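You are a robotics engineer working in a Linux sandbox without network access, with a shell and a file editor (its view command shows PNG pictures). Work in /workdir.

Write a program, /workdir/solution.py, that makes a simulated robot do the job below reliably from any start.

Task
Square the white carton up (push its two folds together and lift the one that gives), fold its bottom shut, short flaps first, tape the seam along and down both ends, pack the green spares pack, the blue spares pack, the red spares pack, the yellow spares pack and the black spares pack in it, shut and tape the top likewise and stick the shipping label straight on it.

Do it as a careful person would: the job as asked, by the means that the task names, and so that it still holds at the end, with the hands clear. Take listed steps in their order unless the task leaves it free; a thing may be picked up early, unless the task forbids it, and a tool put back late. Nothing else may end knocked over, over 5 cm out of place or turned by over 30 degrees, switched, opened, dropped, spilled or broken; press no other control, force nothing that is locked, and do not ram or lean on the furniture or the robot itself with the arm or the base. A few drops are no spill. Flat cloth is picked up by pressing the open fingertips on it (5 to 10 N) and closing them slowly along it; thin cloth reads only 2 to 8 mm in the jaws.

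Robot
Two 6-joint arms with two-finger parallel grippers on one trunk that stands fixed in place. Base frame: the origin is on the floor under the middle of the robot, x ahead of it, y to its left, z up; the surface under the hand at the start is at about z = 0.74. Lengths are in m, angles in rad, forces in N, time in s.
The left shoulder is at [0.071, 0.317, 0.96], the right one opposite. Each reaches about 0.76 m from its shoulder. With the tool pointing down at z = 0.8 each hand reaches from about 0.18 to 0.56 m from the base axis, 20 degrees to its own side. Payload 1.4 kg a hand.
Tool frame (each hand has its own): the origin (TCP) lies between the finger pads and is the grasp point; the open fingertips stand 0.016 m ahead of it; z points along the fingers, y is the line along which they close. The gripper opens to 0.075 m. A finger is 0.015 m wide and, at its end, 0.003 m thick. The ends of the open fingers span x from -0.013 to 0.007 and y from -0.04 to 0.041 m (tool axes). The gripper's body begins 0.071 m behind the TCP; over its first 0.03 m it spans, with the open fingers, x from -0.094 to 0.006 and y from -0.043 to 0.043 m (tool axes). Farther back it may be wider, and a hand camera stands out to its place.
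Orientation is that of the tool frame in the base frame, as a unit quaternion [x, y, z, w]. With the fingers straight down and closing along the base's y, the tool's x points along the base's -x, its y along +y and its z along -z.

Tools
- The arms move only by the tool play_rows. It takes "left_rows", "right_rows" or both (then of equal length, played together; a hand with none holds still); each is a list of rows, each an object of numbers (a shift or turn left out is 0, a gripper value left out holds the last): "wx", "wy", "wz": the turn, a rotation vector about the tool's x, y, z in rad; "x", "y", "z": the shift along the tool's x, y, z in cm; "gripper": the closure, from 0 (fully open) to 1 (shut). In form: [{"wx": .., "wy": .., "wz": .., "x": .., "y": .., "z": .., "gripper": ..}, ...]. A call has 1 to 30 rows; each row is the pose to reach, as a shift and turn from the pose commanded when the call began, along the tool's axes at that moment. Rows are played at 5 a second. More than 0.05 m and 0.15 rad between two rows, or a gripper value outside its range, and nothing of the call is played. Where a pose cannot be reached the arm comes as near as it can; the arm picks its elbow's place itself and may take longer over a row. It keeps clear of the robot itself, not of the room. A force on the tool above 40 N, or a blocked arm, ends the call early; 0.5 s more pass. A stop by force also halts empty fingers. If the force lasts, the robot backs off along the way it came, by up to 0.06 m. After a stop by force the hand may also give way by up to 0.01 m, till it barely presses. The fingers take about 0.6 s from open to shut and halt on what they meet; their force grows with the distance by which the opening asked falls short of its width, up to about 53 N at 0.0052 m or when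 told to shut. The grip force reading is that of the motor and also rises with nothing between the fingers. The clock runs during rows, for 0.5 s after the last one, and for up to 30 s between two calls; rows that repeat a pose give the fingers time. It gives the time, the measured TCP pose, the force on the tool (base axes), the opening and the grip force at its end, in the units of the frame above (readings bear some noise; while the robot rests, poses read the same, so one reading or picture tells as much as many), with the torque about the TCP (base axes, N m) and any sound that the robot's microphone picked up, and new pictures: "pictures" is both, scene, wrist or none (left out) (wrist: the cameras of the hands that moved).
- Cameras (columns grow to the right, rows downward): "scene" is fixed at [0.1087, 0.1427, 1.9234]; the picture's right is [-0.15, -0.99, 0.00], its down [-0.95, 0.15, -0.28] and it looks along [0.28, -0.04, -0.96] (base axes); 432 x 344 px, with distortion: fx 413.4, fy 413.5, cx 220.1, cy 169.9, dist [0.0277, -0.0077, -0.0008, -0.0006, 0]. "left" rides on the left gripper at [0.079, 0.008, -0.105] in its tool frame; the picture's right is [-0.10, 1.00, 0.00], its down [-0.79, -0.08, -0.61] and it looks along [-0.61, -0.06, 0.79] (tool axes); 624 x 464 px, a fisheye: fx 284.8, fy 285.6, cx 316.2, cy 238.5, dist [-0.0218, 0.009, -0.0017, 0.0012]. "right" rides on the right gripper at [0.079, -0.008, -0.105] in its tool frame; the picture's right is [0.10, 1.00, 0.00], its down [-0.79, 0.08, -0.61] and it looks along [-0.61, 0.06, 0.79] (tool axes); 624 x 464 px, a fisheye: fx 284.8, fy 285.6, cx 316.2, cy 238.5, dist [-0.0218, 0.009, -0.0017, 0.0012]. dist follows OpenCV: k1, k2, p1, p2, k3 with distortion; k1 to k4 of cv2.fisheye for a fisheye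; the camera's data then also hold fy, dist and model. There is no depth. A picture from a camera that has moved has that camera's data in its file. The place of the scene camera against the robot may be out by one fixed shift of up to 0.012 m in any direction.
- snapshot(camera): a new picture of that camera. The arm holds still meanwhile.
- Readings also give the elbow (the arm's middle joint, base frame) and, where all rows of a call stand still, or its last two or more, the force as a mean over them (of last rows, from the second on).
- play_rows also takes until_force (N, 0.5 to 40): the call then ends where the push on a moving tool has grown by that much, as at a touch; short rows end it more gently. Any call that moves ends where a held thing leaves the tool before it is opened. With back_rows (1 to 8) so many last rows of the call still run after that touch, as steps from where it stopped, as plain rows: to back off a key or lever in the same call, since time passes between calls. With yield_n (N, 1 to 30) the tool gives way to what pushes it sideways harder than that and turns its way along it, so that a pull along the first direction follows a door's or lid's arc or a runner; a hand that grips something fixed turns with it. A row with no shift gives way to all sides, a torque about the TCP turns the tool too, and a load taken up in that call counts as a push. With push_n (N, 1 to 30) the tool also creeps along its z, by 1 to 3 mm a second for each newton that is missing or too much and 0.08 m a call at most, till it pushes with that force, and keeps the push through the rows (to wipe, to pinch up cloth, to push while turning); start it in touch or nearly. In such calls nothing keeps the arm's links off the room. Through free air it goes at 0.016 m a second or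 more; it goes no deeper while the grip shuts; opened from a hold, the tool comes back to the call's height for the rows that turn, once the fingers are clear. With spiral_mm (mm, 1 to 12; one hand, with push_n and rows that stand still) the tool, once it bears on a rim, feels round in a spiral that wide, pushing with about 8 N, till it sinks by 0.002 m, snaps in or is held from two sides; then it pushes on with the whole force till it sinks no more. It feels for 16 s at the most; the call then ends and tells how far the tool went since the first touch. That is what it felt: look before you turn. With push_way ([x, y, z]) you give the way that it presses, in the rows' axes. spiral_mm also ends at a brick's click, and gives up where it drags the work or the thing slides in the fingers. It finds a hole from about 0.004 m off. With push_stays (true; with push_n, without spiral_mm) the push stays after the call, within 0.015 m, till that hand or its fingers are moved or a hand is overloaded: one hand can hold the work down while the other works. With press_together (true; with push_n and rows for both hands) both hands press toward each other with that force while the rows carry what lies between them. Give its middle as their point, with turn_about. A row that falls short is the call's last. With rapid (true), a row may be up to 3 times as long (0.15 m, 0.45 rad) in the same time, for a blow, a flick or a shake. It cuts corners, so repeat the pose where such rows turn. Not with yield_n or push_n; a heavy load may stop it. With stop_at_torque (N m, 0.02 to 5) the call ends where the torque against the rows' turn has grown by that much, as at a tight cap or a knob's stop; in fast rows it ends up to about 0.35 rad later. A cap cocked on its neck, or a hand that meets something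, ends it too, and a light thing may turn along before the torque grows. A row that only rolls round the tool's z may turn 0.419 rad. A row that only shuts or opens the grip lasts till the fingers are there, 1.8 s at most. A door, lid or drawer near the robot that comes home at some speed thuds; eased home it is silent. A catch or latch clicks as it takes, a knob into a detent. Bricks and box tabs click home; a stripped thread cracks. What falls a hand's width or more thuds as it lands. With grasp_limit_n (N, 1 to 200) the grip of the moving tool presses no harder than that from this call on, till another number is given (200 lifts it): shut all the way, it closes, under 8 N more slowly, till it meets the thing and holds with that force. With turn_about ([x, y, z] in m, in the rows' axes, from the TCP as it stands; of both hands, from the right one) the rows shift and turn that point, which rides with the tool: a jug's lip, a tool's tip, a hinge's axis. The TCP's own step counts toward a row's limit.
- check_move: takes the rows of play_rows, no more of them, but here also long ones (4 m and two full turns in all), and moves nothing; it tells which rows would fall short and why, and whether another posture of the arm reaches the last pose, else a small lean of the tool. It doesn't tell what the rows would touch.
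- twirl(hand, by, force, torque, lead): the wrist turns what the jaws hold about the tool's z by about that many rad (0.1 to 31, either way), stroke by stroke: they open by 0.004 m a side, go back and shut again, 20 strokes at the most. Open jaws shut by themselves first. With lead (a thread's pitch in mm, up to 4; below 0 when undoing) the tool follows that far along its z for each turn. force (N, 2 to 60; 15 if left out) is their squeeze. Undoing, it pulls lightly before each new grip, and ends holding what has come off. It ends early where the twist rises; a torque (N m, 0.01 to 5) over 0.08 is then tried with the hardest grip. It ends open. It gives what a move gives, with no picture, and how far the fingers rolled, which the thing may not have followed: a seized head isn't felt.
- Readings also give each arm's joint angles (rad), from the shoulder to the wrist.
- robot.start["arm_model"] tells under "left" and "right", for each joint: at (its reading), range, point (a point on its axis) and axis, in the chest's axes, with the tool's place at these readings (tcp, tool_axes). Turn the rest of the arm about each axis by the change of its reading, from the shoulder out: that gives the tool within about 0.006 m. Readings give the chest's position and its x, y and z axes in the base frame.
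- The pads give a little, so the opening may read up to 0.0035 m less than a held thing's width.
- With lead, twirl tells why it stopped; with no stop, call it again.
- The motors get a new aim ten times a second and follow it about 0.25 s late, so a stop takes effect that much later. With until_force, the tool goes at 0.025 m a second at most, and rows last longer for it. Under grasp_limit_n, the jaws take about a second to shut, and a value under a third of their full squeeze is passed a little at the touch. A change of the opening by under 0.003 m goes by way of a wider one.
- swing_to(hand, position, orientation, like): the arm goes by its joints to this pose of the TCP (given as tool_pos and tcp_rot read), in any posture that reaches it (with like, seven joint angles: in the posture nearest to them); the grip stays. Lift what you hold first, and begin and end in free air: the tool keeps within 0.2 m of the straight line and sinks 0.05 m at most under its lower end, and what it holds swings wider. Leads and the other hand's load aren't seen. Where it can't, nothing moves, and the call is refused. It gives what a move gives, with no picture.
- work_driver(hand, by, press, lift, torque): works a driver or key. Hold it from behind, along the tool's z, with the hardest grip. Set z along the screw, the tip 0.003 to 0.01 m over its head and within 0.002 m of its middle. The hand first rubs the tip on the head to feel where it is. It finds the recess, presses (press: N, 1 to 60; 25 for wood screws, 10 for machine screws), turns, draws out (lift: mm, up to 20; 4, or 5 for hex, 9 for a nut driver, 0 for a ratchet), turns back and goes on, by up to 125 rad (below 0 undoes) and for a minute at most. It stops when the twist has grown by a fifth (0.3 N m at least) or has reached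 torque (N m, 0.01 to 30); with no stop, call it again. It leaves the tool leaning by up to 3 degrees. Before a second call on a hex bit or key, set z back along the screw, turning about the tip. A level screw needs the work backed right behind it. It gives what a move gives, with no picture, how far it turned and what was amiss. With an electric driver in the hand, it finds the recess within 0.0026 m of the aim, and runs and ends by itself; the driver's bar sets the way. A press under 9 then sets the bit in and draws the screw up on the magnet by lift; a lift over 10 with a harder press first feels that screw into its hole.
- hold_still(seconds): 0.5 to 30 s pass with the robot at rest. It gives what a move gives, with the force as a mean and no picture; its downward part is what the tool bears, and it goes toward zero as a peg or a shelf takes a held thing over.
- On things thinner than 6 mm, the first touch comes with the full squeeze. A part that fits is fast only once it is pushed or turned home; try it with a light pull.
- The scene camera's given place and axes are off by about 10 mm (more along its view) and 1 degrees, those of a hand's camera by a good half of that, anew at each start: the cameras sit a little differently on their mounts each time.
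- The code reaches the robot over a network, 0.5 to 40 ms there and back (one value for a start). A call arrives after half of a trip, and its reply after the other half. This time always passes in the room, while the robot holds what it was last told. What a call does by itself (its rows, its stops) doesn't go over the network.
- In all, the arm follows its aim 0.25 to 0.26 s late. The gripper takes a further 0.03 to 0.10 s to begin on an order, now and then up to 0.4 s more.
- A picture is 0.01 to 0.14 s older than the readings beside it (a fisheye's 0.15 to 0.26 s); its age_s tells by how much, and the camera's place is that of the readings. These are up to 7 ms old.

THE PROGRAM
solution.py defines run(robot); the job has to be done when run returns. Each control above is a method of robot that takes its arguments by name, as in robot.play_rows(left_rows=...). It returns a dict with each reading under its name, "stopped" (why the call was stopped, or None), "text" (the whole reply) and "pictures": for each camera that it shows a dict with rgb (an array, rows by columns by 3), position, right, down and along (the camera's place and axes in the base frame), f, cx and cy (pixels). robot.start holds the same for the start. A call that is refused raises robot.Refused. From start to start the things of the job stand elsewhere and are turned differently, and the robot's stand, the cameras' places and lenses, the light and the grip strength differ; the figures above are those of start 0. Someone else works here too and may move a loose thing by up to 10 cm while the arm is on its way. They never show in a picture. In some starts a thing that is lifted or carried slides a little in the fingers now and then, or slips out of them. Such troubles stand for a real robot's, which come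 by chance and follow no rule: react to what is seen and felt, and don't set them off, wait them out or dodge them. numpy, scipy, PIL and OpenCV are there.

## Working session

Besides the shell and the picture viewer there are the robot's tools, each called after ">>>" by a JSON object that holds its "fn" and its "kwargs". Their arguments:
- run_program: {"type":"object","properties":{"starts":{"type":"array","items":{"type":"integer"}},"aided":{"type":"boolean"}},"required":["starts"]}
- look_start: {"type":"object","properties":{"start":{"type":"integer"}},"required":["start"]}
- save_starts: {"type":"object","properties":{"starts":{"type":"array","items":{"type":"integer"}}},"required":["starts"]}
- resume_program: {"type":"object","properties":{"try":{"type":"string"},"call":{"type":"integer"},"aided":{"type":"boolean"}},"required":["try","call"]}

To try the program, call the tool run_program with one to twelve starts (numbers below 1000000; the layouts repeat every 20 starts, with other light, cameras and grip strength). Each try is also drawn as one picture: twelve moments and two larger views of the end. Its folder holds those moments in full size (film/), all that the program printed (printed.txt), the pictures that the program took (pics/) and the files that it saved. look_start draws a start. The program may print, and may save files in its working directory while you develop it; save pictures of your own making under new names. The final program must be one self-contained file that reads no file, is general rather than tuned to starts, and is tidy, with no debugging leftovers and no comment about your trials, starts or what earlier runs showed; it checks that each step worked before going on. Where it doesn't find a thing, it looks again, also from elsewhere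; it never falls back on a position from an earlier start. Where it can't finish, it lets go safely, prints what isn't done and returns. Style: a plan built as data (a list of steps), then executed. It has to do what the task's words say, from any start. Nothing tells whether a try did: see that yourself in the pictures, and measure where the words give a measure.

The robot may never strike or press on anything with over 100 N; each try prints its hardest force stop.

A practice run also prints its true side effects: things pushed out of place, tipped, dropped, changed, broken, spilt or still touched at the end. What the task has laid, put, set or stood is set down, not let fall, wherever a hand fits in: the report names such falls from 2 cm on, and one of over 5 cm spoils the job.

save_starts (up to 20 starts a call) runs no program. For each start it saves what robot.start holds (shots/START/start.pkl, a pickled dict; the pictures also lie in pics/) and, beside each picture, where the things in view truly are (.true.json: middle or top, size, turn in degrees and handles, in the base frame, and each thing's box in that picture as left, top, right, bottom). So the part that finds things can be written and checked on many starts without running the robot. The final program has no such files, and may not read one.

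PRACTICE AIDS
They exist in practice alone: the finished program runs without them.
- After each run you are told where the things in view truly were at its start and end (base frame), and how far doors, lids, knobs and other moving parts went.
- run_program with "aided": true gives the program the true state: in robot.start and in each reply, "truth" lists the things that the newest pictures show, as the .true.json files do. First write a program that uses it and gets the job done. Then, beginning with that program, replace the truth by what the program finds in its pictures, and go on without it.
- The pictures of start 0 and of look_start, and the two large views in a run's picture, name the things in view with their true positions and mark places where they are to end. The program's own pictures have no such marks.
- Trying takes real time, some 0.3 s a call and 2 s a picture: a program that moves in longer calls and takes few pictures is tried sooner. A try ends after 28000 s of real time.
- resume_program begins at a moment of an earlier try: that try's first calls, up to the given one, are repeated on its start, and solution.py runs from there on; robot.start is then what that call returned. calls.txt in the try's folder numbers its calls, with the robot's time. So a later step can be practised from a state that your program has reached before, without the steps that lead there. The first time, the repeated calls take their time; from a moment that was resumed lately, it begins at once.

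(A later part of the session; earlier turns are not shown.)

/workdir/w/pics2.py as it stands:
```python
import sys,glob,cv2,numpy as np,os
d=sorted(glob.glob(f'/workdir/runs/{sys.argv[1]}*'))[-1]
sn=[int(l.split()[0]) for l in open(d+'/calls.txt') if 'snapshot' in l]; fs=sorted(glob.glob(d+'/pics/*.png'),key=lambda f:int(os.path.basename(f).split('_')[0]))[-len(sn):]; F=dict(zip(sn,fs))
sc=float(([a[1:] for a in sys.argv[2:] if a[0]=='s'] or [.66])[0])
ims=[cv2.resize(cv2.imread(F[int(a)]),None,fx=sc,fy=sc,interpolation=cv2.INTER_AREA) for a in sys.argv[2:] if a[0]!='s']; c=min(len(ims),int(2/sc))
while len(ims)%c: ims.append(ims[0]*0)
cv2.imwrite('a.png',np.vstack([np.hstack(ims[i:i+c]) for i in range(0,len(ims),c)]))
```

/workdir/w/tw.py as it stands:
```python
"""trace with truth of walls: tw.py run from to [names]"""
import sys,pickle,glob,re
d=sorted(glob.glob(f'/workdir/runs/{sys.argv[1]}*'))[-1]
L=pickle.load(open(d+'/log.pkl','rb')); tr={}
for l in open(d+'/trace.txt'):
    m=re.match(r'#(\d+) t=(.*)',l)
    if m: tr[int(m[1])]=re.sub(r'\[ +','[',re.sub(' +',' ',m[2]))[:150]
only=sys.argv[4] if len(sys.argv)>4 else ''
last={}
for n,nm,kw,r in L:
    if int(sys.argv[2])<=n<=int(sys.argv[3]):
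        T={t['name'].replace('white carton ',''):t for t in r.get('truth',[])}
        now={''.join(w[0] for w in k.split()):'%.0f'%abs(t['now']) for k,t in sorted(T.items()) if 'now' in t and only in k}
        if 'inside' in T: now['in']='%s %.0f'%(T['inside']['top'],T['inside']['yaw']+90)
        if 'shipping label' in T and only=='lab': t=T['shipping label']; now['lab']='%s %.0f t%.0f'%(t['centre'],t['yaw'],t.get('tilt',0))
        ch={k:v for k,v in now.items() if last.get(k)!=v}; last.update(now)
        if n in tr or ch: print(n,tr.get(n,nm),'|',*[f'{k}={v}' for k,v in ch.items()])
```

>>> {"fn": "run_program", "kwargs": {"starts": [80,81,82,83,96,98,99,90,95], "aided": true}}

```text
start 80: the program ran to its end; ended at 1145 s after 565 calls; force stops 0; side effects: none; picture: runs/102_start80/film.png
truly, at the start (base frame, m): white carton middle [0.366, 0.153, 0.742], turned -73.0 degrees; spares pack middle [0.649, 0.178, 0.76], turned 89.0 degrees; white carton inside top [0.323, 0.14, 0.828], turned -73.0 degrees; spares pack middle [0.455, 0.547, 0.756], turned 20.0 degrees; spares pack middle [0.442, 0.365, 0.753], turned -110.0 degrees; spares pack middle [0.551, 0.447, 0.755], turned -124.0 degrees; spares pack middle [0.594, 0.312, 0.752], turned -43.0 degrees; shipping label middle [0.622, -0.415, 0.815], turned -126.0 degrees; white carton back bottom flap middle [0.324, -0.037, 0.752], turned to 0.0 degrees (shut 90.0, open 0.0); white carton back wall middle [0.414, -0.01, 0.752], turned to 178.0 degrees (shut 90.0, open 0.0); white carton front bottom flap middle [0.276, 0.126, 0.742], turned to 0.0 degrees (shut 90.0, open 0.0); white carton left bottom flap middle [0.269, 0.161, 0.749], turned to 0.0 degrees (shut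 90.0, open 0.0); white carton left wall middle [0.356, 0.187, 0.749], turned to 2.0 degrees (shut 90.0, open 0.0); white carton back top flap middle [0.504, 0.017, 0.752], turned to 0.0 degrees (shut 90.0, open 0.0); white carton front top flap middle [0.456, 0.18, 0.742], turned to 0.0 degrees (shut 90.0, open 0.0); white carton left top flap middle [0.442, 0.212, 0.749], turned to 0.0 degrees (shut 90.0, open 0.0)
truly, at the end (base frame, m): white carton middle [0.513, 0.002, 0.792], turned -92.0 degrees; shipping label middle [0.384, 0.007, 0.845], turned -3.0 degrees; white carton right wall middle [0.422, -0.12, 0.792], turned to 87.8 degrees (shut 90.0, open 0.0); white carton left wall middle [0.43, 0.123, 0.792], turned to 87.8 degrees (shut 90.0, open 0.0); white carton right top flap middle [0.422, -0.077, 0.839], turned to 89.9 degrees (shut 90.0, open 0.0); red tape gun middle [0.477, -0.259, 0.769], turned 5.0 degrees; white carton left top flap middle [0.43, 0.08, 0.839], turned to 89.9 degrees (shut 90.0, open 0.0); white carton back top flap middle [0.382, 0.0, 0.843], turned to 90.1 degrees (shut 90.0, open 0.0); white carton back wall middle [0.339, 0.001, 0.792], turned to 92.2 degrees (shut 90.0, open 0.0); white carton front top flap middle [0.47, 0.003, 0.843], turned to 90.1 degrees (shut 90.0, open 0.0); label feeder middle [0.644, -0.43, 0.777], turned -126.0 degrees
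truly, parts that move: white carton back bottom flap turns from 90 (shut) to 0 (open) degrees: 0 at the start, 0 to 90.3 on the way, 90 at the end; white carton back wall turns from 90 (shut) to 0 (open) degrees: 178 at the start, 46.8 to 178 on the way, 92.2 at the end; white carton front bottom flap turns from 90 (shut) to 0 (open) degrees: 0 at the start, 0 to 90.3 on the way, 90 at the end; white carton left bottom flap turns from 90 (shut) to 0 (open) degrees: 0 at the start, -1.3 to 134.1 on the way, 89.7 at the end; white carton left wall turns from 90 (shut) to 0 (open) degrees: 2 at the start, 2 to 104 on the way, 87.8 at the end; white carton back top flap turns from 90 (shut) to 0 (open) degrees: 0 at the start, 0 to 90.3 on the way, 90.1 at the end; white carton front top flap turns from 90 (shut) to 0 (open) degrees: 0 at the start, -5.5 to 90.3 on the way, 90.1 at the end; white carton left top flap turns from 90 (shut) to 0 (open) degrees: 0 at the start, -0.3 to 115 on the way, 89.9 at the end
55 74 85 115 162 173 186 199 228 264 275 286 306 322 338 375 412 425 438 467 502 513 523 541 550 564 565 t 1144.8 real 1291

start 81: the program ran to its end; ended at 1186 s after 576 calls; force stops 0; side effects: none; picture: runs/102_start81/film.png
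truly, at the start (base frame, m): white carton middle [0.266, 0.048, 0.742], turned -90.0 degrees; spares pack middle [0.5, 0.417, 0.76], turned -126.0 degrees; white carton inside top [0.221, 0.048, 0.828], turned -90.0 degrees; spares pack middle [0.283, 0.449, 0.756], turned -109.0 degrees; spares pack middle [0.261, 0.292, 0.753], turned 172.0 degrees; spares pack middle [0.43, 0.3, 0.755], turned 39.0 degrees; spares pack middle [0.485, 0.146, 0.752], turned -167.0 degrees; shipping label middle [0.52, -0.534, 0.815], turned -117.0 degrees; white carton left wall middle [0.266, 0.083, 0.749], turned to 2.0 degrees (shut 90.0, open 0.0); white carton back wall middle [0.267, -0.122, 0.752], turned to 178.0 degrees (shut 90.0, open 0.0); white carton front top flap middle [0.36, 0.048, 0.742], turned to 0.0 degrees (shut 90.0, open 0.0); white carton left top flap middle [0.356, 0.083, 0.749], turned to 0.0 degrees (shut 90.0, open 0.0); white carton front bottom flap middle [0.172, 0.048, 0.742], turned to 0.0 degrees (shut 90.0, open 0.0); white carton back top flap middle [0.36, -0.122, 0.752], turned to 0.0 degrees (shut 90.0, open 0.0); white carton left bottom flap middle [0.176, 0.083, 0.749], turned to 0.0 degrees (shut 90.0, open 0.0); white carton back bottom flap middle [0.173, -0.122, 0.752], turned to 0.0 degrees (shut 90.0, open 0.0)
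truly, at the end (base frame, m): white carton middle [0.514, 0.005, 0.792], turned -91.0 degrees; shipping label middle [0.383, 0.012, 0.845], turned -3.0 degrees; red tape gun middle [0.364, -0.358, 0.769], turned 3.0 degrees; white carton right wall middle [0.425, -0.119, 0.792], turned to 87.8 degrees (shut 90.0, open 0.0); white carton left wall middle [0.429, 0.125, 0.792], turned to 87.8 degrees (shut 90.0, open 0.0); white carton right top flap middle [0.424, -0.076, 0.839], turned to 89.9 degrees (shut 90.0, open 0.0); white carton left top flap middle [0.43, 0.082, 0.839], turned to 89.9 degrees (shut 90.0, open 0.0); white carton back top flap middle [0.383, 0.001, 0.843], turned to 90.1 degrees (shut 90.0, open 0.0); white carton back wall middle [0.34, 0.002, 0.792], turned to 92.2 degrees (shut 90.0, open 0.0); white carton front top flap middle [0.471, 0.005, 0.843], turned to 90.1 degrees (shut 90.0, open 0.0); label feeder middle [0.543, -0.546, 0.777], turned -117.0 degrees
truly, parts that move: white carton left wall turns from 90 (shut) to 0 (open) degrees: 2 at the start, 2 to 105 on the way, 87.8 at the end; white carton back wall turns from 90 (shut) to 0 (open) degrees: 178 at the start, 45 to 178 on the way, 92.2 at the end; white carton front top flap turns from 90 (shut) to 0 (open) degrees: 0 at the start, -3 to 90.3 on the way, 90.1 at the end; white carton left top flap turns from 90 (shut) to 0 (open) degrees: 0 at the start, -0.6 to 124.7 on the way, 89.9 at the end; white carton front bottom flap turns from 90 (shut) to 0 (open) degrees: 0 at the start, -0.5 to 90.3 on the way, 90 at the end; white carton back top flap turns from 90 (shut) to 0 (open) degrees: 0 at the start, -0.2 to 90.3 on the way, 90.1 at the end; white carton left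 bottom flap turns from 90 (shut) to 0 (open) degrees: 0 at the start, 0 to 133.2 on the way, 89.7 at the end; white carton back bottom flap turns from 90 (shut) to 0 (open) degrees: 0 at the start, -0.5 to 90.3 on the way, 90 at the end
54 72 83 114 172 183 197 210 238 274 285 296 314 332 TROUBLE 358 14 the red pack does not go down to its berth
387 405 423 436 449 478 513 524 534 552 561 575 576 t 1186.3 real 1413

start 82: the program ran to its end; ended at 1232 s after 613 calls; force stops 0; side effects: none; picture: runs/102_start82/film.png
truly, at the start (base frame, m): spares pack middle [0.421, 0.562, 0.76], turned -155.0 degrees; white carton inside top [0.274, 0.261, 0.828], turned -70.0 degrees; spares pack middle [0.294, 0.673, 0.756], turned 10.0 degrees; spares pack middle [0.522, 0.347, 0.753], turned 129.0 degrees; spares pack middle [0.214, 0.456, 0.755], turned 88.0 degrees; spares pack middle [0.564, 0.203, 0.752], turned -30.0 degrees; shipping label middle [0.352, -0.317, 0.815], turned -89.0 degrees; label feeder middle [0.378, -0.316, 0.777], turned -89.0 degrees; white carton left wall middle [0.303, 0.31, 0.749], turned to 2.0 degrees (shut 90.0, open 0.0); white carton left bottom flap middle [0.219, 0.278, 0.749], turned to 0.0 degrees (shut 90.0, open 0.0); white carton front bottom flap middle [0.228, 0.244, 0.742], turned to 0.0 degrees (shut 90.0, open 0.0); white carton left top flap middle [0.387, 0.341, 0.749], turned to 0.0 degrees (shut 90.0, open 0.0); red tape gun middle [0.363, -0.156, 0.769], turned 2.0 degrees; white carton front top flap middle [0.403, 0.31, 0.742], turned to 0.0 degrees (shut 90.0, open 0.0); white carton back wall middle [0.375, 0.118, 0.752], turned to 178.0 degrees (shut 90.0, open 0.0); white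 carton back bottom flap middle [0.287, 0.085, 0.752], turned to 0.0 degrees (shut 90.0, open 0.0)
truly, at the end (base frame, m): white carton middle [0.571, 0.084, 0.792], turned -92.0 degrees; shipping label middle [0.439, 0.082, 0.845], turned -2.0 degrees; label feeder middle [0.378, -0.316, 0.777], turned -89.0 degrees; red tape gun middle [0.365, -0.157, 0.769], turned 3.0 degrees; white carton left top flap middle [0.488, 0.162, 0.839], turned to 89.9 degrees (shut 90.0, open 0.0); white carton left wall middle [0.487, 0.205, 0.792], turned to 87.8 degrees (shut 90.0, open 0.0); white carton back top flap middle [0.44, 0.081, 0.843], turned to 90.2 degrees (shut 90.0, open 0.0); white carton back wall middle [0.397, 0.083, 0.792], turned to 92.2 degrees (shut 90.0, open 0.0); white carton front top flap middle [0.527, 0.085, 0.843], turned to 90.1 degrees (shut 90.0, open 0.0); white carton right wall middle [0.48, -0.039, 0.792], turned to 87.8 degrees (shut 90.0, open 0.0); white carton right top flap middle [0.48, 0.005, 0.839], turned to 89.9 degrees (shut 90.0, open 0.0)
truly, parts that move: white carton left wall turns from 90 (shut) to 0 (open) degrees: 2 at the start, 2 to 103 on the way, 87.8 at the end; white carton left bottom flap turns from 90 (shut) to 0 (open) degrees: 0 at the start, -0.4 to 134.5 on the way, 89.7 at the end; white carton front bottom flap turns from 90 (shut) to 0 (open) degrees: 0 at the start, 0 to 90.3 on the way, 90 at the end; white carton left top flap turns from 90 (shut) to 0 (open) degrees: 0 at the start, -0.6 to 126.2 on the way, 89.9 at the end; white carton front top flap turns from 90 (shut) to 0 (open) degrees: 0 at the start, -3.3 to 90.3 on the way, 90.1 at the end; white carton back wall turns from 90 (shut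) to 0 (open) degrees: 178 at the start, 46.6 to 178 on the way, 92.2 at the end; white carton back bottom flap turns from 90 (shut) to 0 (open) degrees: 0 at the start, 0 to 90.3 on the way, 90 at the end; white carton back top flap turns from 90 (shut) to 0 (open) degrees: 0 at the start, 0 to 90.3 on the way, 90.2 at the end
55 76 87 128 187 198 211 224 252 286 297 308 328 344 362 391 407 421 TROUBLE 426 18 the carton was not where it had been
443 468 TROUBLE 471 20 the carton has crept out of the tape gun's reach
TROUBLE 541 20 the tape does not cover the seam and both ends
548 559 570 588 597 612 613 t 1232.5 real 1502

start 83: the program ran to its end; ended at 1073 s after 530 calls; force stops 0; side effects: none; picture: runs/102_start83/film.png
truly, at the start (base frame, m): white carton middle [0.352, 0.189, 0.742], turned -90.0 degrees; spares pack middle [0.381, 0.397, 0.76], turned -114.0 degrees; white carton inside top [0.307, 0.188, 0.828], turned -90.0 degrees; spares pack middle [0.284, 0.377, 0.756], turned 81.0 degrees; spares pack middle [0.508, 0.479, 0.753], turned 25.0 degrees; spares pack middle [0.318, 0.532, 0.755], turned 76.0 degrees; spares pack middle [0.526, 0.184, 0.752], turned -98.0 degrees; shipping label middle [0.406, -0.4, 0.815], turned -109.0 degrees; white carton back bottom flap middle [0.259, 0.018, 0.752], turned to 0.0 degrees (shut 90.0, open 0.0); white carton back wall middle [0.353, 0.019, 0.752], turned to 178.0 degrees (shut 90.0, open 0.0); white carton back top flap middle [0.447, 0.02, 0.752], turned to 0.0 degrees (shut 90.0, open 0.0); white carton front bottom flap middle [0.258, 0.188, 0.742], turned to 0.0 degrees (shut 90.0, open 0.0); white carton left bottom flap middle [0.262, 0.223, 0.749],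 turned to 0.0 degrees (shut 90.0, open 0.0); white carton left wall middle [0.352, 0.224, 0.749], turned to 2.0 degrees (shut 90.0, open 0.0); white carton left top flap middle [0.441, 0.225, 0.749], turned to 0.0 degrees (shut 90.0, open 0.0); red tape gun middle [0.363, -0.206, 0.769], turned 2.0 degrees
truly, at the end (base frame, m): white carton middle [0.569, 0.045, 0.792], turned -91.0 degrees; shipping label middle [0.438, 0.047, 0.845], turned -1.0 degrees; label feeder middle [0.431, -0.408, 0.777], turned -109.0 degrees; red tape gun middle [0.363, -0.206, 0.769], turned 3.0 degrees; white carton left top flap middle [0.485, 0.122, 0.839], turned to 89.9 degrees (shut 90.0, open 0.0); white carton left wall middle [0.484, 0.165, 0.792], turned to 88.3 degrees (shut 90.0, open 0.0); white carton back top flap middle [0.439, 0.041, 0.843], turned to 90.2 degrees (shut 90.0, open 0.0); white carton back wall middle [0.396, 0.042, 0.792], turned to 91.7 degrees (shut 90.0, open 0.0); white carton right wall middle [0.481, -0.078, 0.792], turned to 88.3 degrees (shut 90.0, open 0.0); white carton right top flap middle [0.48, -0.035, 0.839], turned to 89.9 degrees (shut 90.0, open 0.0); white carton front top flap middle [0.526, 0.045, 0.843], turned to 90.1 degrees (shut 90.0, open 0.0)
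truly, parts that move: white carton back bottom flap turns from 90 (shut) to 0 (open) degrees: 0 at the start, 0 to 90.3 on the way, 90 at the end; white carton back wall turns from 90 (shut) to 0 (open) degrees: 178 at the start, 45 to 178 on the way, 91.7 at the end; white carton back top flap turns from 90 (shut) to 0 (open) degrees: 0 at the start, 0 to 90.3 on the way, 90.2 at the end; white carton front bottom flap turns from 90 (shut) to 0 (open) degrees: 0 at the start, 0 to 90.3 on the way, 90 at the end; white carton left bottom flap turns from 90 (shut) to 0 (open) degrees: 0 at the start, 0 to 135.2 on the way, 89.7 at the end; white carton left wall turns from 90 (shut) to 0 (open) degrees: 2 at the start, 2 to 103.4 on the way, 88.3 at the end; white carton left top flap turns from 90 (shut) to 0 (open) degrees: 0 at the start, -0.4 to 126.1 on the way, 89.9 at the end; white carton front top flap turns from 90 (shut) to 0 (open) degrees: 0 at the start, -2.1 to 90.3 on the way, 90.1 at the end
55 74 85 106 151 162 177 190 219 255 266 277 296 314 330 359 376 389 402 431 467 478 487 506 515 529 530 t 1072.9 real 1225

start 96: the program ran to its end; ended at 1272 s after 608 calls; force stops 0; side effects: none; picture: runs/102_start96/film.png
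truly, at the start (base frame, m): white carton middle [0.476, 0.16, 0.742], turned -70.0 degrees; spares pack middle [0.686, 0.369, 0.76], turned 11.0 degrees; white carton inside top [0.434, 0.145, 0.828], turned -70.0 degrees; spares pack middle [0.485, 0.375, 0.756], turned -86.0 degrees; spares pack middle [0.682, 0.24, 0.753], turned -3.0 degrees; spares pack middle [0.391, 0.522, 0.755], turned -72.0 degrees; spares pack middle [0.704, 0.141, 0.752], turned 159.0 degrees; shipping label middle [0.635, -0.356, 0.815], turned -96.0 degrees; white carton back bottom flap middle [0.445, -0.031, 0.752], turned to 0.0 degrees (shut 90.0, open 0.0); white carton front bottom flap middle [0.388, 0.128, 0.742], turned to 0.0 degrees (shut 90.0, open 0.0); white carton left bottom flap middle [0.38, 0.163, 0.749], turned to 0.0 degrees (shut 90.0, open 0.0); white carton back wall middle [0.534, 0.0, 0.752], turned to 178.0 degrees (shut 90.0, open 0.0); white carton left wall middle [0.464, 0.193, 0.749], turned to 2.0 degrees (shut 90.0, open 0.0); red tape gun middle [0.513, -0.206, 0.769], turned 2.0 degrees; white carton back top flap middle [0.622, 0.032, 0.752], turned to 0.0 degrees (shut 90.0, open 0.0); white carton front top flap middle [0.564, 0.192, 0.742], turned to 0.0 degrees (shut 90.0, open 0.0)
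truly, at the end (base frame, m): white carton middle [0.509, 0.005, 0.792], turned -91.0 degrees; shipping label middle [0.379, 0.012, 0.845], turned -2.0 degrees; white carton left wall middle [0.425, 0.126, 0.792], turned to 88.0 degrees (shut 90.0, open 0.0); white carton right wall middle [0.419, -0.118, 0.792], turned to 88.0 degrees (shut 90.0, open 0.0); white carton left top flap middle [0.426, 0.083, 0.839], turned to 89.9 degrees (shut 90.0, open 0.0); white carton right top flap middle [0.419, -0.075, 0.839], turned to 89.9 degrees (shut 90.0, open 0.0); red tape gun middle [0.513, -0.207, 0.769], turned 3.0 degrees; white carton back top flap middle [0.379, 0.002, 0.843], turned to 90.1 degrees (shut 90.0, open 0.0); white carton back wall middle [0.336, 0.003, 0.792], turned to 92.0 degrees (shut 90.0, open 0.0); white carton front top flap middle [0.466, 0.006, 0.843], turned to 90.1 degrees (shut 90.0, open 0.0)
truly, parts that move: white carton back bottom flap turns from 90 (shut) to 0 (open) degrees: 0 at the start, -1.1 to 90.3 on the way, 90 at the end; white carton front bottom flap turns from 90 (shut) to 0 (open) degrees: 0 at the start, -1.5 to 90.3 on the way, 90 at the end; white carton left bottom flap turns from 90 (shut) to 0 (open) degrees: 0 at the start, -0.3 to 132.4 on the way, 89.7 at the end; white carton back wall turns from 90 (shut) to 0 (open) degrees: 178 at the start, 45 to 178 on the way, 92 at the end; white carton left wall turns from 90 (shut) to 0 (open) degrees: 2 at the start, 2 to 105.3 on the way, 88 at the end; white carton back top flap turns from 90 (shut) to 0 (open) degrees: 0 at the start, 0 to 90.3 on the way, 90.1 at the end; white carton front top flap turns from 90 (shut) to 0 (open) degrees: 0 at the start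, -2.5 to 90.3 on the way, 90.1 at the end; white carton left top flap turns from 90 (shut) to 0 (open) degrees: 0 at the start, -1.2 to 115.1 on the way, 89.9 at the end
55 74 85 171 214 225 239 253 281 315 326 337 357 373 TROUBLE 387 14 the move was stopped: stopped in row 12 (left hand): the held thing left the tool; the commanded pose is now the measured one
411 428 454 468 481 509 544 555 565 583 592 607 608 t 1272.5 real 1527

start 98: the program ran to its end; ended at 1259 s after 617 calls; force stops 0; side effects: none; picture: runs/102_start98/film.png
truly, at the start (base frame, m): white carton middle [0.35, 0.09, 0.742], turned -90.0 degrees; spares pack middle [0.594, 0.286, 0.76], turned 3.0 degrees; white carton inside top [0.305, 0.09, 0.828], turned -90.0 degrees; spares pack middle [0.391, 0.357, 0.756], turned 162.0 degrees; spares pack middle [0.32, 0.471, 0.753], turned -152.0 degrees; spares pack middle [0.238, 0.257, 0.755], turned -50.0 degrees; spares pack middle [0.516, 0.392, 0.752], turned -65.0 degrees; shipping label middle [0.455, -0.455, 0.815], turned -90.0 degrees; white carton back bottom flap middle [0.256, -0.08, 0.752], turned to 0.0 degrees (shut 90.0, open 0.0); white carton front bottom flap middle [0.256, 0.09, 0.742], turned to 0.0 degrees (shut 90.0, open 0.0); white carton back wall middle [0.35, -0.08, 0.752], turned to 178.0 degrees (shut 90.0, open 0.0); white carton left bottom flap middle [0.26, 0.125, 0.749], turned to 0.0 degrees (shut 90.0, open 0.0); white carton left wall middle [0.35, 0.125, 0.749], turned to 2.0 degrees (shut 90.0, open 0.0); white carton back top flap middle [0.444, -0.08, 0.752], turned to 0.0 degrees (shut 90.0, open 0.0); white carton front top flap middle [0.444, 0.09, 0.742], turned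 to 0.0 degrees (shut 90.0, open 0.0); white carton left top flap middle [0.44, 0.125, 0.749], turned to 0.0 degrees (shut 90.0, open 0.0)
truly, at the end (base frame, m): white carton middle [0.513, 0.003, 0.792], turned -92.0 degrees; shipping label middle [0.38, 0.007, 0.845], turned -5.0 degrees; red tape gun middle [0.369, -0.308, 0.769], turned 2.0 degrees; white carton left wall middle [0.43, 0.124, 0.792], turned to 87.8 degrees (shut 90.0, open 0.0); label feeder middle [0.481, -0.455, 0.777], turned -90.0 degrees; white carton right wall middle [0.423, -0.12, 0.792], turned to 87.8 degrees (shut 90.0, open 0.0); white carton left top flap middle [0.43, 0.081, 0.839], turned to 89.9 degrees (shut 90.0, open 0.0); white carton right top flap middle [0.423, -0.076, 0.839], turned to 89.9 degrees (shut 90.0, open 0.0); white carton back top flap middle [0.383, 0.0, 0.843], turned to 90.2 degrees (shut 90.0, open 0.0); white carton back wall middle [0.34, 0.002, 0.792], turned to 92.2 degrees (shut 90.0, open 0.0); white carton front top flap middle [0.47, 0.004, 0.843], turned to 90.1 degrees (shut 90.0, open 0.0)
truly, parts that move: white carton back bottom flap turns from 90 (shut) to 0 (open) degrees: 0 at the start, -1.5 to 90.3 on the way, 90 at the end; white carton front bottom flap turns from 90 (shut) to 0 (open) degrees: 0 at the start, -1.5 to 90.3 on the way, 90 at the end; white carton back wall turns from 90 (shut) to 0 (open) degrees: 178 at the start, 45 to 178 on the way, 92.2 at the end; white carton left bottom flap turns from 90 (shut) to 0 (open) degrees: 0 at the start, -0.4 to 131.7 on the way, 89.7 at the end; white carton left wall turns from 90 (shut) to 0 (open) degrees: 2 at the start, 2 to 104.7 on the way, 87.8 at the end; white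 carton back top flap turns from 90 (shut) to 0 (open) degrees: 0 at the start, 0 to 90.3 on the way, 90.2 at the end; white carton front top flap turns from 90 (shut) to 0 (open) degrees: 0 at the start, -2 to 90.3 on the way, 90.1 at the end; white carton left top flap turns from 90 (shut) to 0 (open) degrees: 0 at the start, -0.2 to 115 on the way, 89.9 at the end
55 73 84 95 144 155 169 182 211 248 259 270 308 325 341 367 TROUBLE 380 16 the move was stopped: stopped in row 19 (left hand): the held thing left the tool; the commanded pose is now the measured one
404 418 431 460 TROUBLE 499 20 the tape does not cover the seam and both ends
554 565 575 593 602 616 617 t 1258.8 real 1506

start 99: the program ran to its end; ended at 1034 s after 504 calls; force stops 0; side effects: none; picture: runs/102_start99/film.png
truly, at the start (base frame, m): white carton middle [0.4, 0.14, 0.742], turned -90.0 degrees; spares pack middle [0.382, 0.518, 0.76], turned -97.0 degrees; white carton inside top [0.355, 0.14, 0.828], turned -90.0 degrees; spares pack middle [0.264, 0.4, 0.756], turned -22.0 degrees; spares pack middle [0.488, 0.441, 0.753], turned -74.0 degrees; spares pack middle [0.598, 0.386, 0.755], turned 80.0 degrees; spares pack middle [0.48, 0.308, 0.752], turned 174.0 degrees; shipping label middle [0.505, -0.405, 0.815], turned -90.0 degrees; white carton back bottom flap middle [0.306, -0.03, 0.752], turned to 0.0 degrees (shut 90.0, open 0.0); white carton back wall middle [0.4, -0.03, 0.752], turned to 178.0 degrees (shut 90.0, open 0.0); white carton front bottom flap middle [0.306, 0.14, 0.742], turned to 0.0 degrees (shut 90.0, open 0.0); white carton left bottom flap middle [0.31, 0.175, 0.749], turned to 0.0 degrees (shut 90.0, open 0.0); white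 carton left wall middle [0.4, 0.175, 0.749], turned to 2.0 degrees (shut 90.0, open 0.0); white carton back top flap middle [0.494, -0.03, 0.752], turned to 0.0 degrees (shut 90.0, open 0.0); white carton left top flap middle [0.49, 0.175, 0.749], turned to 0.0 degrees (shut 90.0, open 0.0); white carton front top flap middle [0.494, 0.14, 0.742], turned to 0.0 degrees (shut 90.0, open 0.0)
truly, at the end (base frame, m): white carton middle [0.572, 0.042, 0.792], turned -92.0 degrees; shipping label middle [0.44, 0.046, 0.845], turned -2.0 degrees; red tape gun middle [0.412, -0.257, 0.769], turned 3.0 degrees; white carton left top flap middle [0.489, 0.121, 0.839], turned to 89.9 degrees (shut 90.0, open 0.0); white carton left wall middle [0.489, 0.164, 0.792], turned to 87.8 degrees (shut 90.0, open 0.0); label feeder middle [0.531, -0.405, 0.777], turned -90.0 degrees; white carton back top flap middle [0.441, 0.04, 0.843], turned to 90.1 degrees (shut 90.0, open 0.0); white carton back wall middle [0.398, 0.042, 0.792], turned to 92.2 degrees (shut 90.0, open 0.0); white carton right wall middle [0.481, -0.08, 0.792], turned to 87.8 degrees (shut 90.0, open 0.0); white carton right top flap middle [0.481, -0.037, 0.839], turned to 89.9 degrees (shut 90.0, open 0.0); white carton front top flap middle [0.529, 0.044, 0.843], turned to 90.1 degrees (shut 90.0, open 0.0)
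truly, parts that move: white carton back bottom flap turns from 90 (shut) to 0 (open) degrees: 0 at the start, 0 to 90.3 on the way, 90 at the end; white carton back wall turns from 90 (shut) to 0 (open) degrees: 178 at the start, 45.2 to 178 on the way, 92.2 at the end; white carton front bottom flap turns from 90 (shut) to 0 (open) degrees: 0 at the start, 0 to 90.3 on the way, 90 at the end; white carton left bottom flap turns from 90 (shut) to 0 (open) degrees: 0 at the start, 0 to 131.3 on the way, 89.7 at the end; white carton left wall turns from 90 (shut) to 0 (open) degrees: 2 at the start, 2 to 104.6 on the way, 87.8 at the end; white carton back top flap turns from 90 (shut) to 0 (open) degrees: 0 at the start, 0 to 90.3 on the way, 90.1 at the end; white carton left top flap turns from 90 (shut) to 0 (open) degrees: 0 at the start, -1.5 to 124.8 on the way, 89.9 at the end; white carton front top flap turns from 90 (shut) to 0 (open) degrees: 0 at the start, -2.1 to 90.3 on the way, 90.1 at the end
55 74 85 96 141 152 166 179 207 243 254 265 284 300 317 334 352 366 379 407 441 452 462 480 489 503 504 t 1034.5 real 1197

start 90: the program ran to its end; ended at 1235 s after 604 calls; force stops 1, the hardest at 42 N; side effects: none; picture: runs/102_start90/film.png
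truly, at the start (base frame, m): spares pack middle [0.359, 0.288, 0.76], turned -14.0 degrees; white carton inside top [0.334, 0.088, 0.828], turned -105.0 degrees; spares pack middle [0.606, 0.267, 0.756], turned -89.0 degrees; spares pack middle [0.566, 0.017, 0.753], turned -98.0 degrees; spares pack middle [0.275, 0.375, 0.755], turned 42.0 degrees; spares pack middle [0.641, 0.06, 0.752], turned 118.0 degrees; shipping label middle [0.45, -0.461, 0.815], turned -114.0 degrees; red tape gun middle [0.414, -0.306, 0.769], turned 2.0 degrees; label feeder middle [0.474, -0.471, 0.777], turned -114.0 degrees; white carton left bottom flap middle [0.299, 0.133, 0.749], turned to 0.0 degrees (shut 90.0, open 0.0); white carton front bottom flap middle [0.287, 0.1, 0.742], turned to 0.0 degrees (shut 90.0, open 0.0); white carton left wall middle [0.386, 0.11, 0.749], turned to 2.0 degrees (shut 90.0, open 0.0); white carton left top flap middle [0.473, 0.086, 0.749], turned to 0.0 degrees (shut 90.0, open 0.0); white carton right wall middle [0.324, -0.122, 0.745], turned to 2.0 degrees (shut 90.0, open 0.0); white carton right top flap middle [0.41, -0.145, 0.745], turned to -0.0 degrees (shut 90.0, open 0.0); white carton front top flap middle [0.468, 0.051, 0.742], turned to 0.0 degrees (shut 90.0, open 0.0)
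truly, at the end (base frame, m): white carton middle [0.514, 0.002, 0.792], turned -91.0 degrees; shipping label middle [0.385, 0.005, 0.845], turned -3.0 degrees; red tape gun middle [0.319, -0.332, 0.769], turned -1.0 degrees; label feeder middle [0.473, -0.471, 0.777], turned -114.0 degrees; white carton right wall middle [0.424, -0.121, 0.792], turned to 87.8 degrees (shut 90.0, open 0.0); white carton right top flap middle [0.424, -0.077, 0.839], turned to 89.9 degrees (shut 90.0, open 0.0); white carton left wall middle [0.43, 0.123, 0.792], turned to 87.8 degrees (shut 90.0, open 0.0); white carton left top flap middle [0.43, 0.08, 0.839], turned to 89.9 degrees (shut 90.0, open 0.0); white carton right bottom flap middle [0.424, -0.077, 0.745], turned to 89.7 degrees (shut 90.0, open 0.0); white carton back wall middle [0.34, 0.0, 0.792], turned to 92.2 degrees (shut 90.0, open 0.0); white carton back top flap middle [0.383, -0.001, 0.843], turned to 90.1 degrees (shut 90.0, open 0.0); white carton front top flap middle [0.471, 0.003, 0.843], turned to 90.1 degrees (shut 90.0, open 0.0)
truly, parts that move: white carton left bottom flap turns from 90 (shut) to 0 (open) degrees: 0 at the start, -0.5 to 131.7 on the way, 89.7 at the end; white carton front bottom flap turns from 90 (shut) to 0 (open) degrees: 0 at the start, 0 to 90.3 on the way, 90 at the end; white carton left wall turns from 90 (shut) to 0 (open) degrees: 2 at the start, 2 to 105 on the way, 87.8 at the end; white carton left top flap turns from 90 (shut) to 0 (open) degrees: 0 at the start, -0.7 to 114.9 on the way, 89.9 at the end; white carton right wall turns from 90 (shut) to 0 (open) degrees: 2 at the start, 2 to 134.9 on the way, 87.8 at the end; white carton right top flap turns from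 90 (shut) to 0 (open) degrees: -0 at the start, -0 to 126.5 on the way, 89.9 at the end; white carton front top flap turns from 90 (shut) to 0 (open) degrees: 0 at the start, -3 to 90.3 on the way, 90.1 at the end; white carton right bottom flap turns from 90 (shut) to 0 (open) degrees: -0 at the start, -1 to 136.3 on the way, 89.7 at the end
55 76 87 169 220 231 244 257 286 322 333 344 363 381 TROUBLE 388 14 the red was not where it had been
408 436 453 466 479 508 542 553 563 581 590 TROUBLE 600 25 the move was stopped: stopped in row 4 (right hand): the force on the tool passed its limit at 42 N (the readings are from after the stop); the commanded pose is now the measured one
Trouble: the move was stopped: stopped in row 13 (right hand): the held thing left the tool; the commanded pose is now the measured one.

 ['return_gun:244'] KeyError('gun')
t 1234.8 real 1439

start 95: the program ran to its end; ended at 1362 s after 646 calls; force stops 0; side effects: none; picture: runs/102_start95/film.png
truly, at the start (base frame, m): spares pack middle [0.693, 0.422, 0.76], turned 67.0 degrees; white carton inside top [0.367, 0.297, 0.828], turned -91.0 degrees; spares pack middle [0.31, 0.481, 0.756], turned -108.0 degrees; spares pack middle [0.536, 0.522, 0.753], turned 97.0 degrees; spares pack middle [0.351, 0.591, 0.755], turned -114.0 degrees; spares pack middle [0.44, 0.543, 0.752], turned 7.0 degrees; shipping label middle [0.694, -0.191, 0.815], turned -110.0 degrees; white carton back bottom flap middle [0.314, 0.128, 0.752], turned to 0.0 degrees (shut 90.0, open 0.0); white carton back wall middle [0.408, 0.126, 0.752], turned to 178.0 degrees (shut 90.0, open 0.0); white carton left bottom flap middle [0.322, 0.333, 0.749], turned to 0.0 degrees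 (shut 90.0, open 0.0); white carton front bottom flap middle [0.318, 0.298, 0.742], turned to 0.0 degrees (shut 90.0, open 0.0); white carton left wall middle [0.412, 0.331, 0.749], turned to 2.0 degrees (shut 90.0, open 0.0); white carton back top flap middle [0.502, 0.125, 0.752], turned to 0.0 degrees (shut 90.0, open 0.0); white carton left top flap middle [0.502, 0.33, 0.749], turned to 0.0 degrees (shut 90.0, open 0.0); white carton front top flap middle [0.505, 0.294, 0.742], turned to 0.0 degrees (shut 90.0, open 0.0); red tape gun middle [0.464, -0.156, 0.769], turned 2.0 degrees
truly, at the end (base frame, m): white carton middle [0.541, 0.082, 0.792], turned -91.0 degrees; shipping label middle [0.413, 0.086, 0.845], turned -1.0 degrees; white carton left top flap middle [0.457, 0.16, 0.839], turned to 89.9 degrees (shut 90.0, open 0.0); white carton left wall middle [0.457, 0.203, 0.792], turned to 88.5 degrees (shut 90.0, open 0.0); white carton back top flap middle [0.411, 0.08, 0.843], turned to 90.2 degrees (shut 90.0, open 0.0); white carton back wall middle [0.368, 0.081, 0.792], turned to 91.5 degrees (shut 90.0, open 0.0); red tape gun middle [0.464, -0.158, 0.769], turned 3.0 degrees; white carton front top flap middle [0.498, 0.083, 0.843], turned to 90.1 degrees (shut 90.0, open 0.0); white carton right wall middle [0.452, -0.04, 0.792], turned to 88.5 degrees (shut 90.0, open 0.0); white carton right top flap middle [0.452, 0.003, 0.839], turned to 89.9 degrees (shut 90.0, open 0.0)
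truly, parts that move: white carton back bottom flap turns from 90 (shut) to 0 (open) degrees: 0 at the start, 0 to 90.3 on the way, 90 at the end; white carton back wall turns from 90 (shut) to 0 (open) degrees: 178 at the start, 46.3 to 178 on the way, 91.5 at the end; white carton left bottom flap turns from 90 (shut) to 0 (open) degrees: 0 at the start, -0.2 to 134.8 on the way, 89.7 at the end; white carton front bottom flap turns from 90 (shut) to 0 (open) degrees: 0 at the start, 0 to 90.3 on the way, 90 at the end; white carton left wall turns from 90 (shut) to 0 (open) degrees: 2 at the start, 2 to 104.5 on the way, 88.5 at the end; white carton back top flap turns from 90 (shut) to 0 (open) degrees: 0 at the start, 0 to 90.3 on the way, 90.2 at the end; white carton left top flap turns from 90 (shut) to 0 (open) degrees: 0 at the start, 0 to 126 on the way, 89.9 at the end; white carton front top flap turns from 90 (shut) to 0 (open) degrees: 0 at the start, -6.8 to 90.3 on the way, 90.1 at the end
55 76 87 87 134 145 158 171 199 TROUBLE 240 9 the tape does not cover the seam and both ends
TROUBLE 299 9 the tape does not cover the seam and both ends
354 365 376 416 433 451 469 485 499 512 542 583 594 604 622 631 645 646 t 1361.6 real 1666
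```

```bash
cd /workdir/w; python tw.py 102_start90 590 604 zzz | cut -c1-150; echo; grep -h "taped" ../runs/102_start{82,98,95}/trace.txt | sed 's/.*taped//' | tr '\n' ' '; echo; python tw.py 102_start95 205 240 zzz | cut -c1-150
```

```text
590 snapshot | in=[0.427, 0.004, 0.748] -1
592 1216 rest:36 L e[0 -1 -1] F[-1 1 -1] w45.2 m0.17  |
593 1218 take:68 R e[2 1 -1] F[4 0 0] w47.2 m0.54  |
596 1221 take:70 R e[-5 2 2] F[-2 2 8] w47.2 m0.43  |
597 1222 take:72 R e[-3 1 1] F[-4 1 6] w21.8 m0.43  |
598 1223 take:76 R e[5 -5 0] F[1 0 0] w21.5 m0.47  |
599 1227 put:88 R e[1 1 2] F[0 -1 1] w21.5 m0.90  |
600 1229 put:89 R e[0 0 0] F[0 0 5] w21.8 m0.91 stopped in row 4 (right hand): the force on the tool passed its limit at 42 N (the readings are from a
602 1231 rest:36 L e[0 1 1] F[4 0 1] w45.2 m0.17  |
604 1235 put:88 R e[0 0 0] F[0 1 -1] w0.0 m0.67 stopped in row 13 (right hand): the held thing left the tool; the commanded pose is now the measured o

 1.00  0.00 :283 L e[ 1 -1  1] F[-3 -2  1] w74.8 m0.31 R e[-3 -1  0] F[ 2 -2  1] w0.0 m0.14    0.00  0.00 :283 L e[2 0 0] F[-2 -3  1] w0.0 m0.31 R e[-3  1 -1] F[2 0 1] w46.9 m0.10    0.44  0.94  0.99  0.00 :283 L e[-1  0  0] F[-3 -1  1] w0.0 m0.33 R e[ 2  1 -2] F[-1  3  0] w46.9 m0.37    0.00  0.00 :283 L e[ 0  0 -1] F[-2 -2  1] w0.0 m0.33 R e[ 0  1 -2] F[-1  2  1] w46.9 m0.37    0.00  1.00  0.04 :283 L e[ 0  0 -1] F[-4 -2  0] w0.0 m0.32 R e[-1 -1 -1] F[ 2 -2  2] w46.8 m0.22    0.07  0.04 :283 L e[ 2  0 -2] F[-2 -3  0] w0.0 m0.32 R e[ 0 -1 -3] F[1 0 1] w46.8 m0.21    0.07  0.04 :283 L e[ 1  0 -1] F[-3 -2  0] w0.0 m0.32 R e[-1  2  0] F[1 0 1] w46.8 m0.19    0.07  0.04 :283 L e[ 3  0 -3] F[-3 -2  0] w0.0 m0.32 R e[ 0  0 -1] F[ 2 -1  1] w46.8 m0.19    0.07  1.00  0.00 :283 L e[-1  1  0] F[-3 -2  0] w0.0 m0.31 R e[-1  1 -3] F[ 1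 -1  2] w46.8 m0.18    1.00 
205 hold_still | in=[0.452, -0.039, 0.921] 4
207 408 take:70 R e[-4 -1 0] F[0 -1 2] w46.5 m0.26  |
208 409 take:72 R e[-2 -1 0] F[1 1 6] w21.8 m0.26  |
209 410 take:76 R e[1 -1 0] F[0 0 -7] w21.8 m0.26  | in=[0.453, -0.039, 0.921] 4
211 418 tape_seam:308 R e[0 0 -1] F[-1 0 -1] w21.8 m0.33  |
212 420 roll:273 R e[-3 5 -2] F[-1 -9 0] w21.8 m0.29 L e[-6 0 -5] F[-1 2 27] w74.9 m0.39  |
214 430 roll:273 R e[2 1 4] F[1 -2 5] w21.8 m0.49 L e[-5 3 -6] F[0 1 26] w75.0 m0.39 snap  |
215 433 tape_seam:314 L e[0 0 -3] F[4 -1 1] w75.0 m0.28  | in=[0.45, -0.039, 0.921] 4
216 play_rows | in=[0.449, -0.039, 0.921] 4
217 439 stand_by:267 L e[0 -1 -4] F[4 2 0] w0.0 m0.43  |
218 play_rows | in=[0.447, -0.04, 0.921] 4
219 448 tape_seam:316 R e[6 12 0] F[-3 -6 4] w21.8 m0.44  |
220 452 tape_seam:317 L e[-3 3 -2] F[0 0 1] w0.0 m0.51  |
221 454 tape_seam:318 L e[-1 6 -1] F[-2 2 23] w0.0 m0.63  | in=[0.454, -0.039, 0.921] 4
222 play_rows | in=[0.457, -0.039, 0.921] 4
223 463 roll:273 R e[-1 1 1] F[-3 -9 -3] w21.8 m0.18 L e[2 7 -2] F[-2 2 23] w0.0 m0.63  |
224 464 tape_seam:320 L e[0 0 -3] F[1 -2 -1] w0.0 m0.51  | in=[0.448, -0.04, 0.921] 4
225 469 stand_by:267 L e[-3 -1 0] F[0 -1 2] w0.0 m0.43  |
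226 472 tape_seam:322 R e[0 3 6] F[-3 -8 -5] w21.8 m0.26 snap  |
228 480 put:88 R e[-8 -1 -2] F[-1 1 -2] w21.8 m0.26  |
229 481 put:89 R e[-1 -9 1] F[-2 1 3] w21.8 m0.26  |
230 482 put:91 R e[0 -3 -1] F[0 0 2] w46.8 m0.26  |
231 483 put:92 R e[5 -1 1] F[0 0 -2] w46.8 m0.26  |
233 490 locate:123 L e[1 0 -2] F[0 0 2] w0.0 m0.27 R e[-2 2 -2] F[-2 2 -1] w46.8 m0.17  |
237 493 is_taped:283 L e[0 0 -1] F[-4 -2 0] w0.0 m0.32 R e[-1 -1 -1] F[2 -2 2] w46.8 m0.22  |
```

```bash
cd /workdir/w; grep -n "TAPE_\|def taping" -A1 ../src/h_poses.py | head -60; grep snapshot ../runs/102_start95/calls.txt | awk '$1>230 && $1<356 {printf $1" "}'; echo;  grep snapshot ../runs/102_start98/calls.txt | awk '$1>488 && $1<556 {printf $1" "}'; echo; grep snapshot ../runs/102_start82/calls.txt | awk '$1>528 && $1<550 {printf $1" "}'
```

```text
21:TAPE_START = [(-0.17, -0.056, 10, 0, 0)]
22:TAPE_STICK = [(-0.14, -0.056, 15, 0, 0), (-0.136, -0.056, 15, 7, 0)]
23:TAPE_UP = [(-0.136, -0.013, 15, 7, 0), (-0.138, -0.01, 15, 0, 0), (-0.142, 0.004, 15, 0, 0), (-0.134, 0.025, 15, 0, 0), (-0.108, 0.026, 15, 0, 0),
24-           (-0.108, 0.014, 15, 0, 7), (-0.06, 0.014, 15, 0, 7), (0, 0.014, 25, 0, 6.5), (0.03, 0.014, 32, 0, 6.5)]
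25:TAPE_ON = [(0.06, 0.014, 0, 1, 7), (0.085, 0.014, -66, 1.5, 6)]
26:TAPE_DOWN = [(0.11, 0.014, -66, 2.5, 6), (0.114, 0.022, -67, 0, 0), (0.142, 0.018, -59, 0, 0), (0.146, -0.012, -54, 0, 0),
27-             (0.136, -0.012, -54, -8, 0), (0.136, -0.02, -54, -8, 2), (0.136, -0.058, -54, -8, 2)]
28:TAPE_EASE = [(0.143, -0.058, -54, 0, 0)]
29:TAPE_CUT = [(0.16, -0.058, -30, 0, 0), (0.24, -0.04, -16, 0, 0)]
30-
--
148:def taping(carton, way, aside=0.0):
149-    """The gun along a way, aimed off the seam by as much as the arm and the carton give sideways there."""
235 236 239 240 246 247 250 251 254 255 262 266 294 295 298 299 305 306 309 310 313 314 321 325 353 354 
494 495 498 499 505 506 509 510 513 514 521 525 553 554 
536 537 540 541 547 548 
```

```bash
cd /workdir/w; python pics2.py 102_start95 235 236 239 240 294 295 s0.66; cp a.png b.png; python pics2.py 102_start98 494 495 498 s0.66; cp a.png c.png; python pics2.py 102_start82 536 537 540 s0.66; python -c "
import cv2,numpy as np
cv2.imwrite('a.png',np.vstack([cv2.imread(f) for f in ('b.png','c.png','a.png')]))"; sed -n 140,160p ../src/h_poses.py
```

```text
    return Goal(spot + UP * up, outward(arm, spot, *style), TIP, -UP * force, grip)


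def anchoring(arm, carton, along, *style):
    """The left fingertips over the near flap, and pressing on it, with the arm reaching across the right one."""
    return [dabbing(arm, carton.top([-0.065, along, SKIN]), style, *key) for key in ((0.03, 0), (0, 0), (0, 13))]


def taping(carton, way, aside=0.0):
    """The gun along a way, aimed off the seam by as much as the arm and the carton give sideways there."""
    grasp = TAPING_GRASPS[carton.stance]
    across = lambda y: aside + TAPING_AIMS[carton.stance] + np.interp(y, [-0.136, 0.03, 0.085, 0.136], [0.004, 0, -0.005, 0.005])
    return [aimed(carton.top, [across(y), y, z], axes(-X, rx(rad(lean)) @ -UP) @ grasp.R, grasp.local(ROLLER), [0, along, -down])
            for y, z, lean, along, down in way]


def label_place(top):
    return top.then([LABEL_SPOT, 0, SKIN], rz(np.pi / 2))


def label_pressing(arm, top, along, up=0.0, force=0.0):
```

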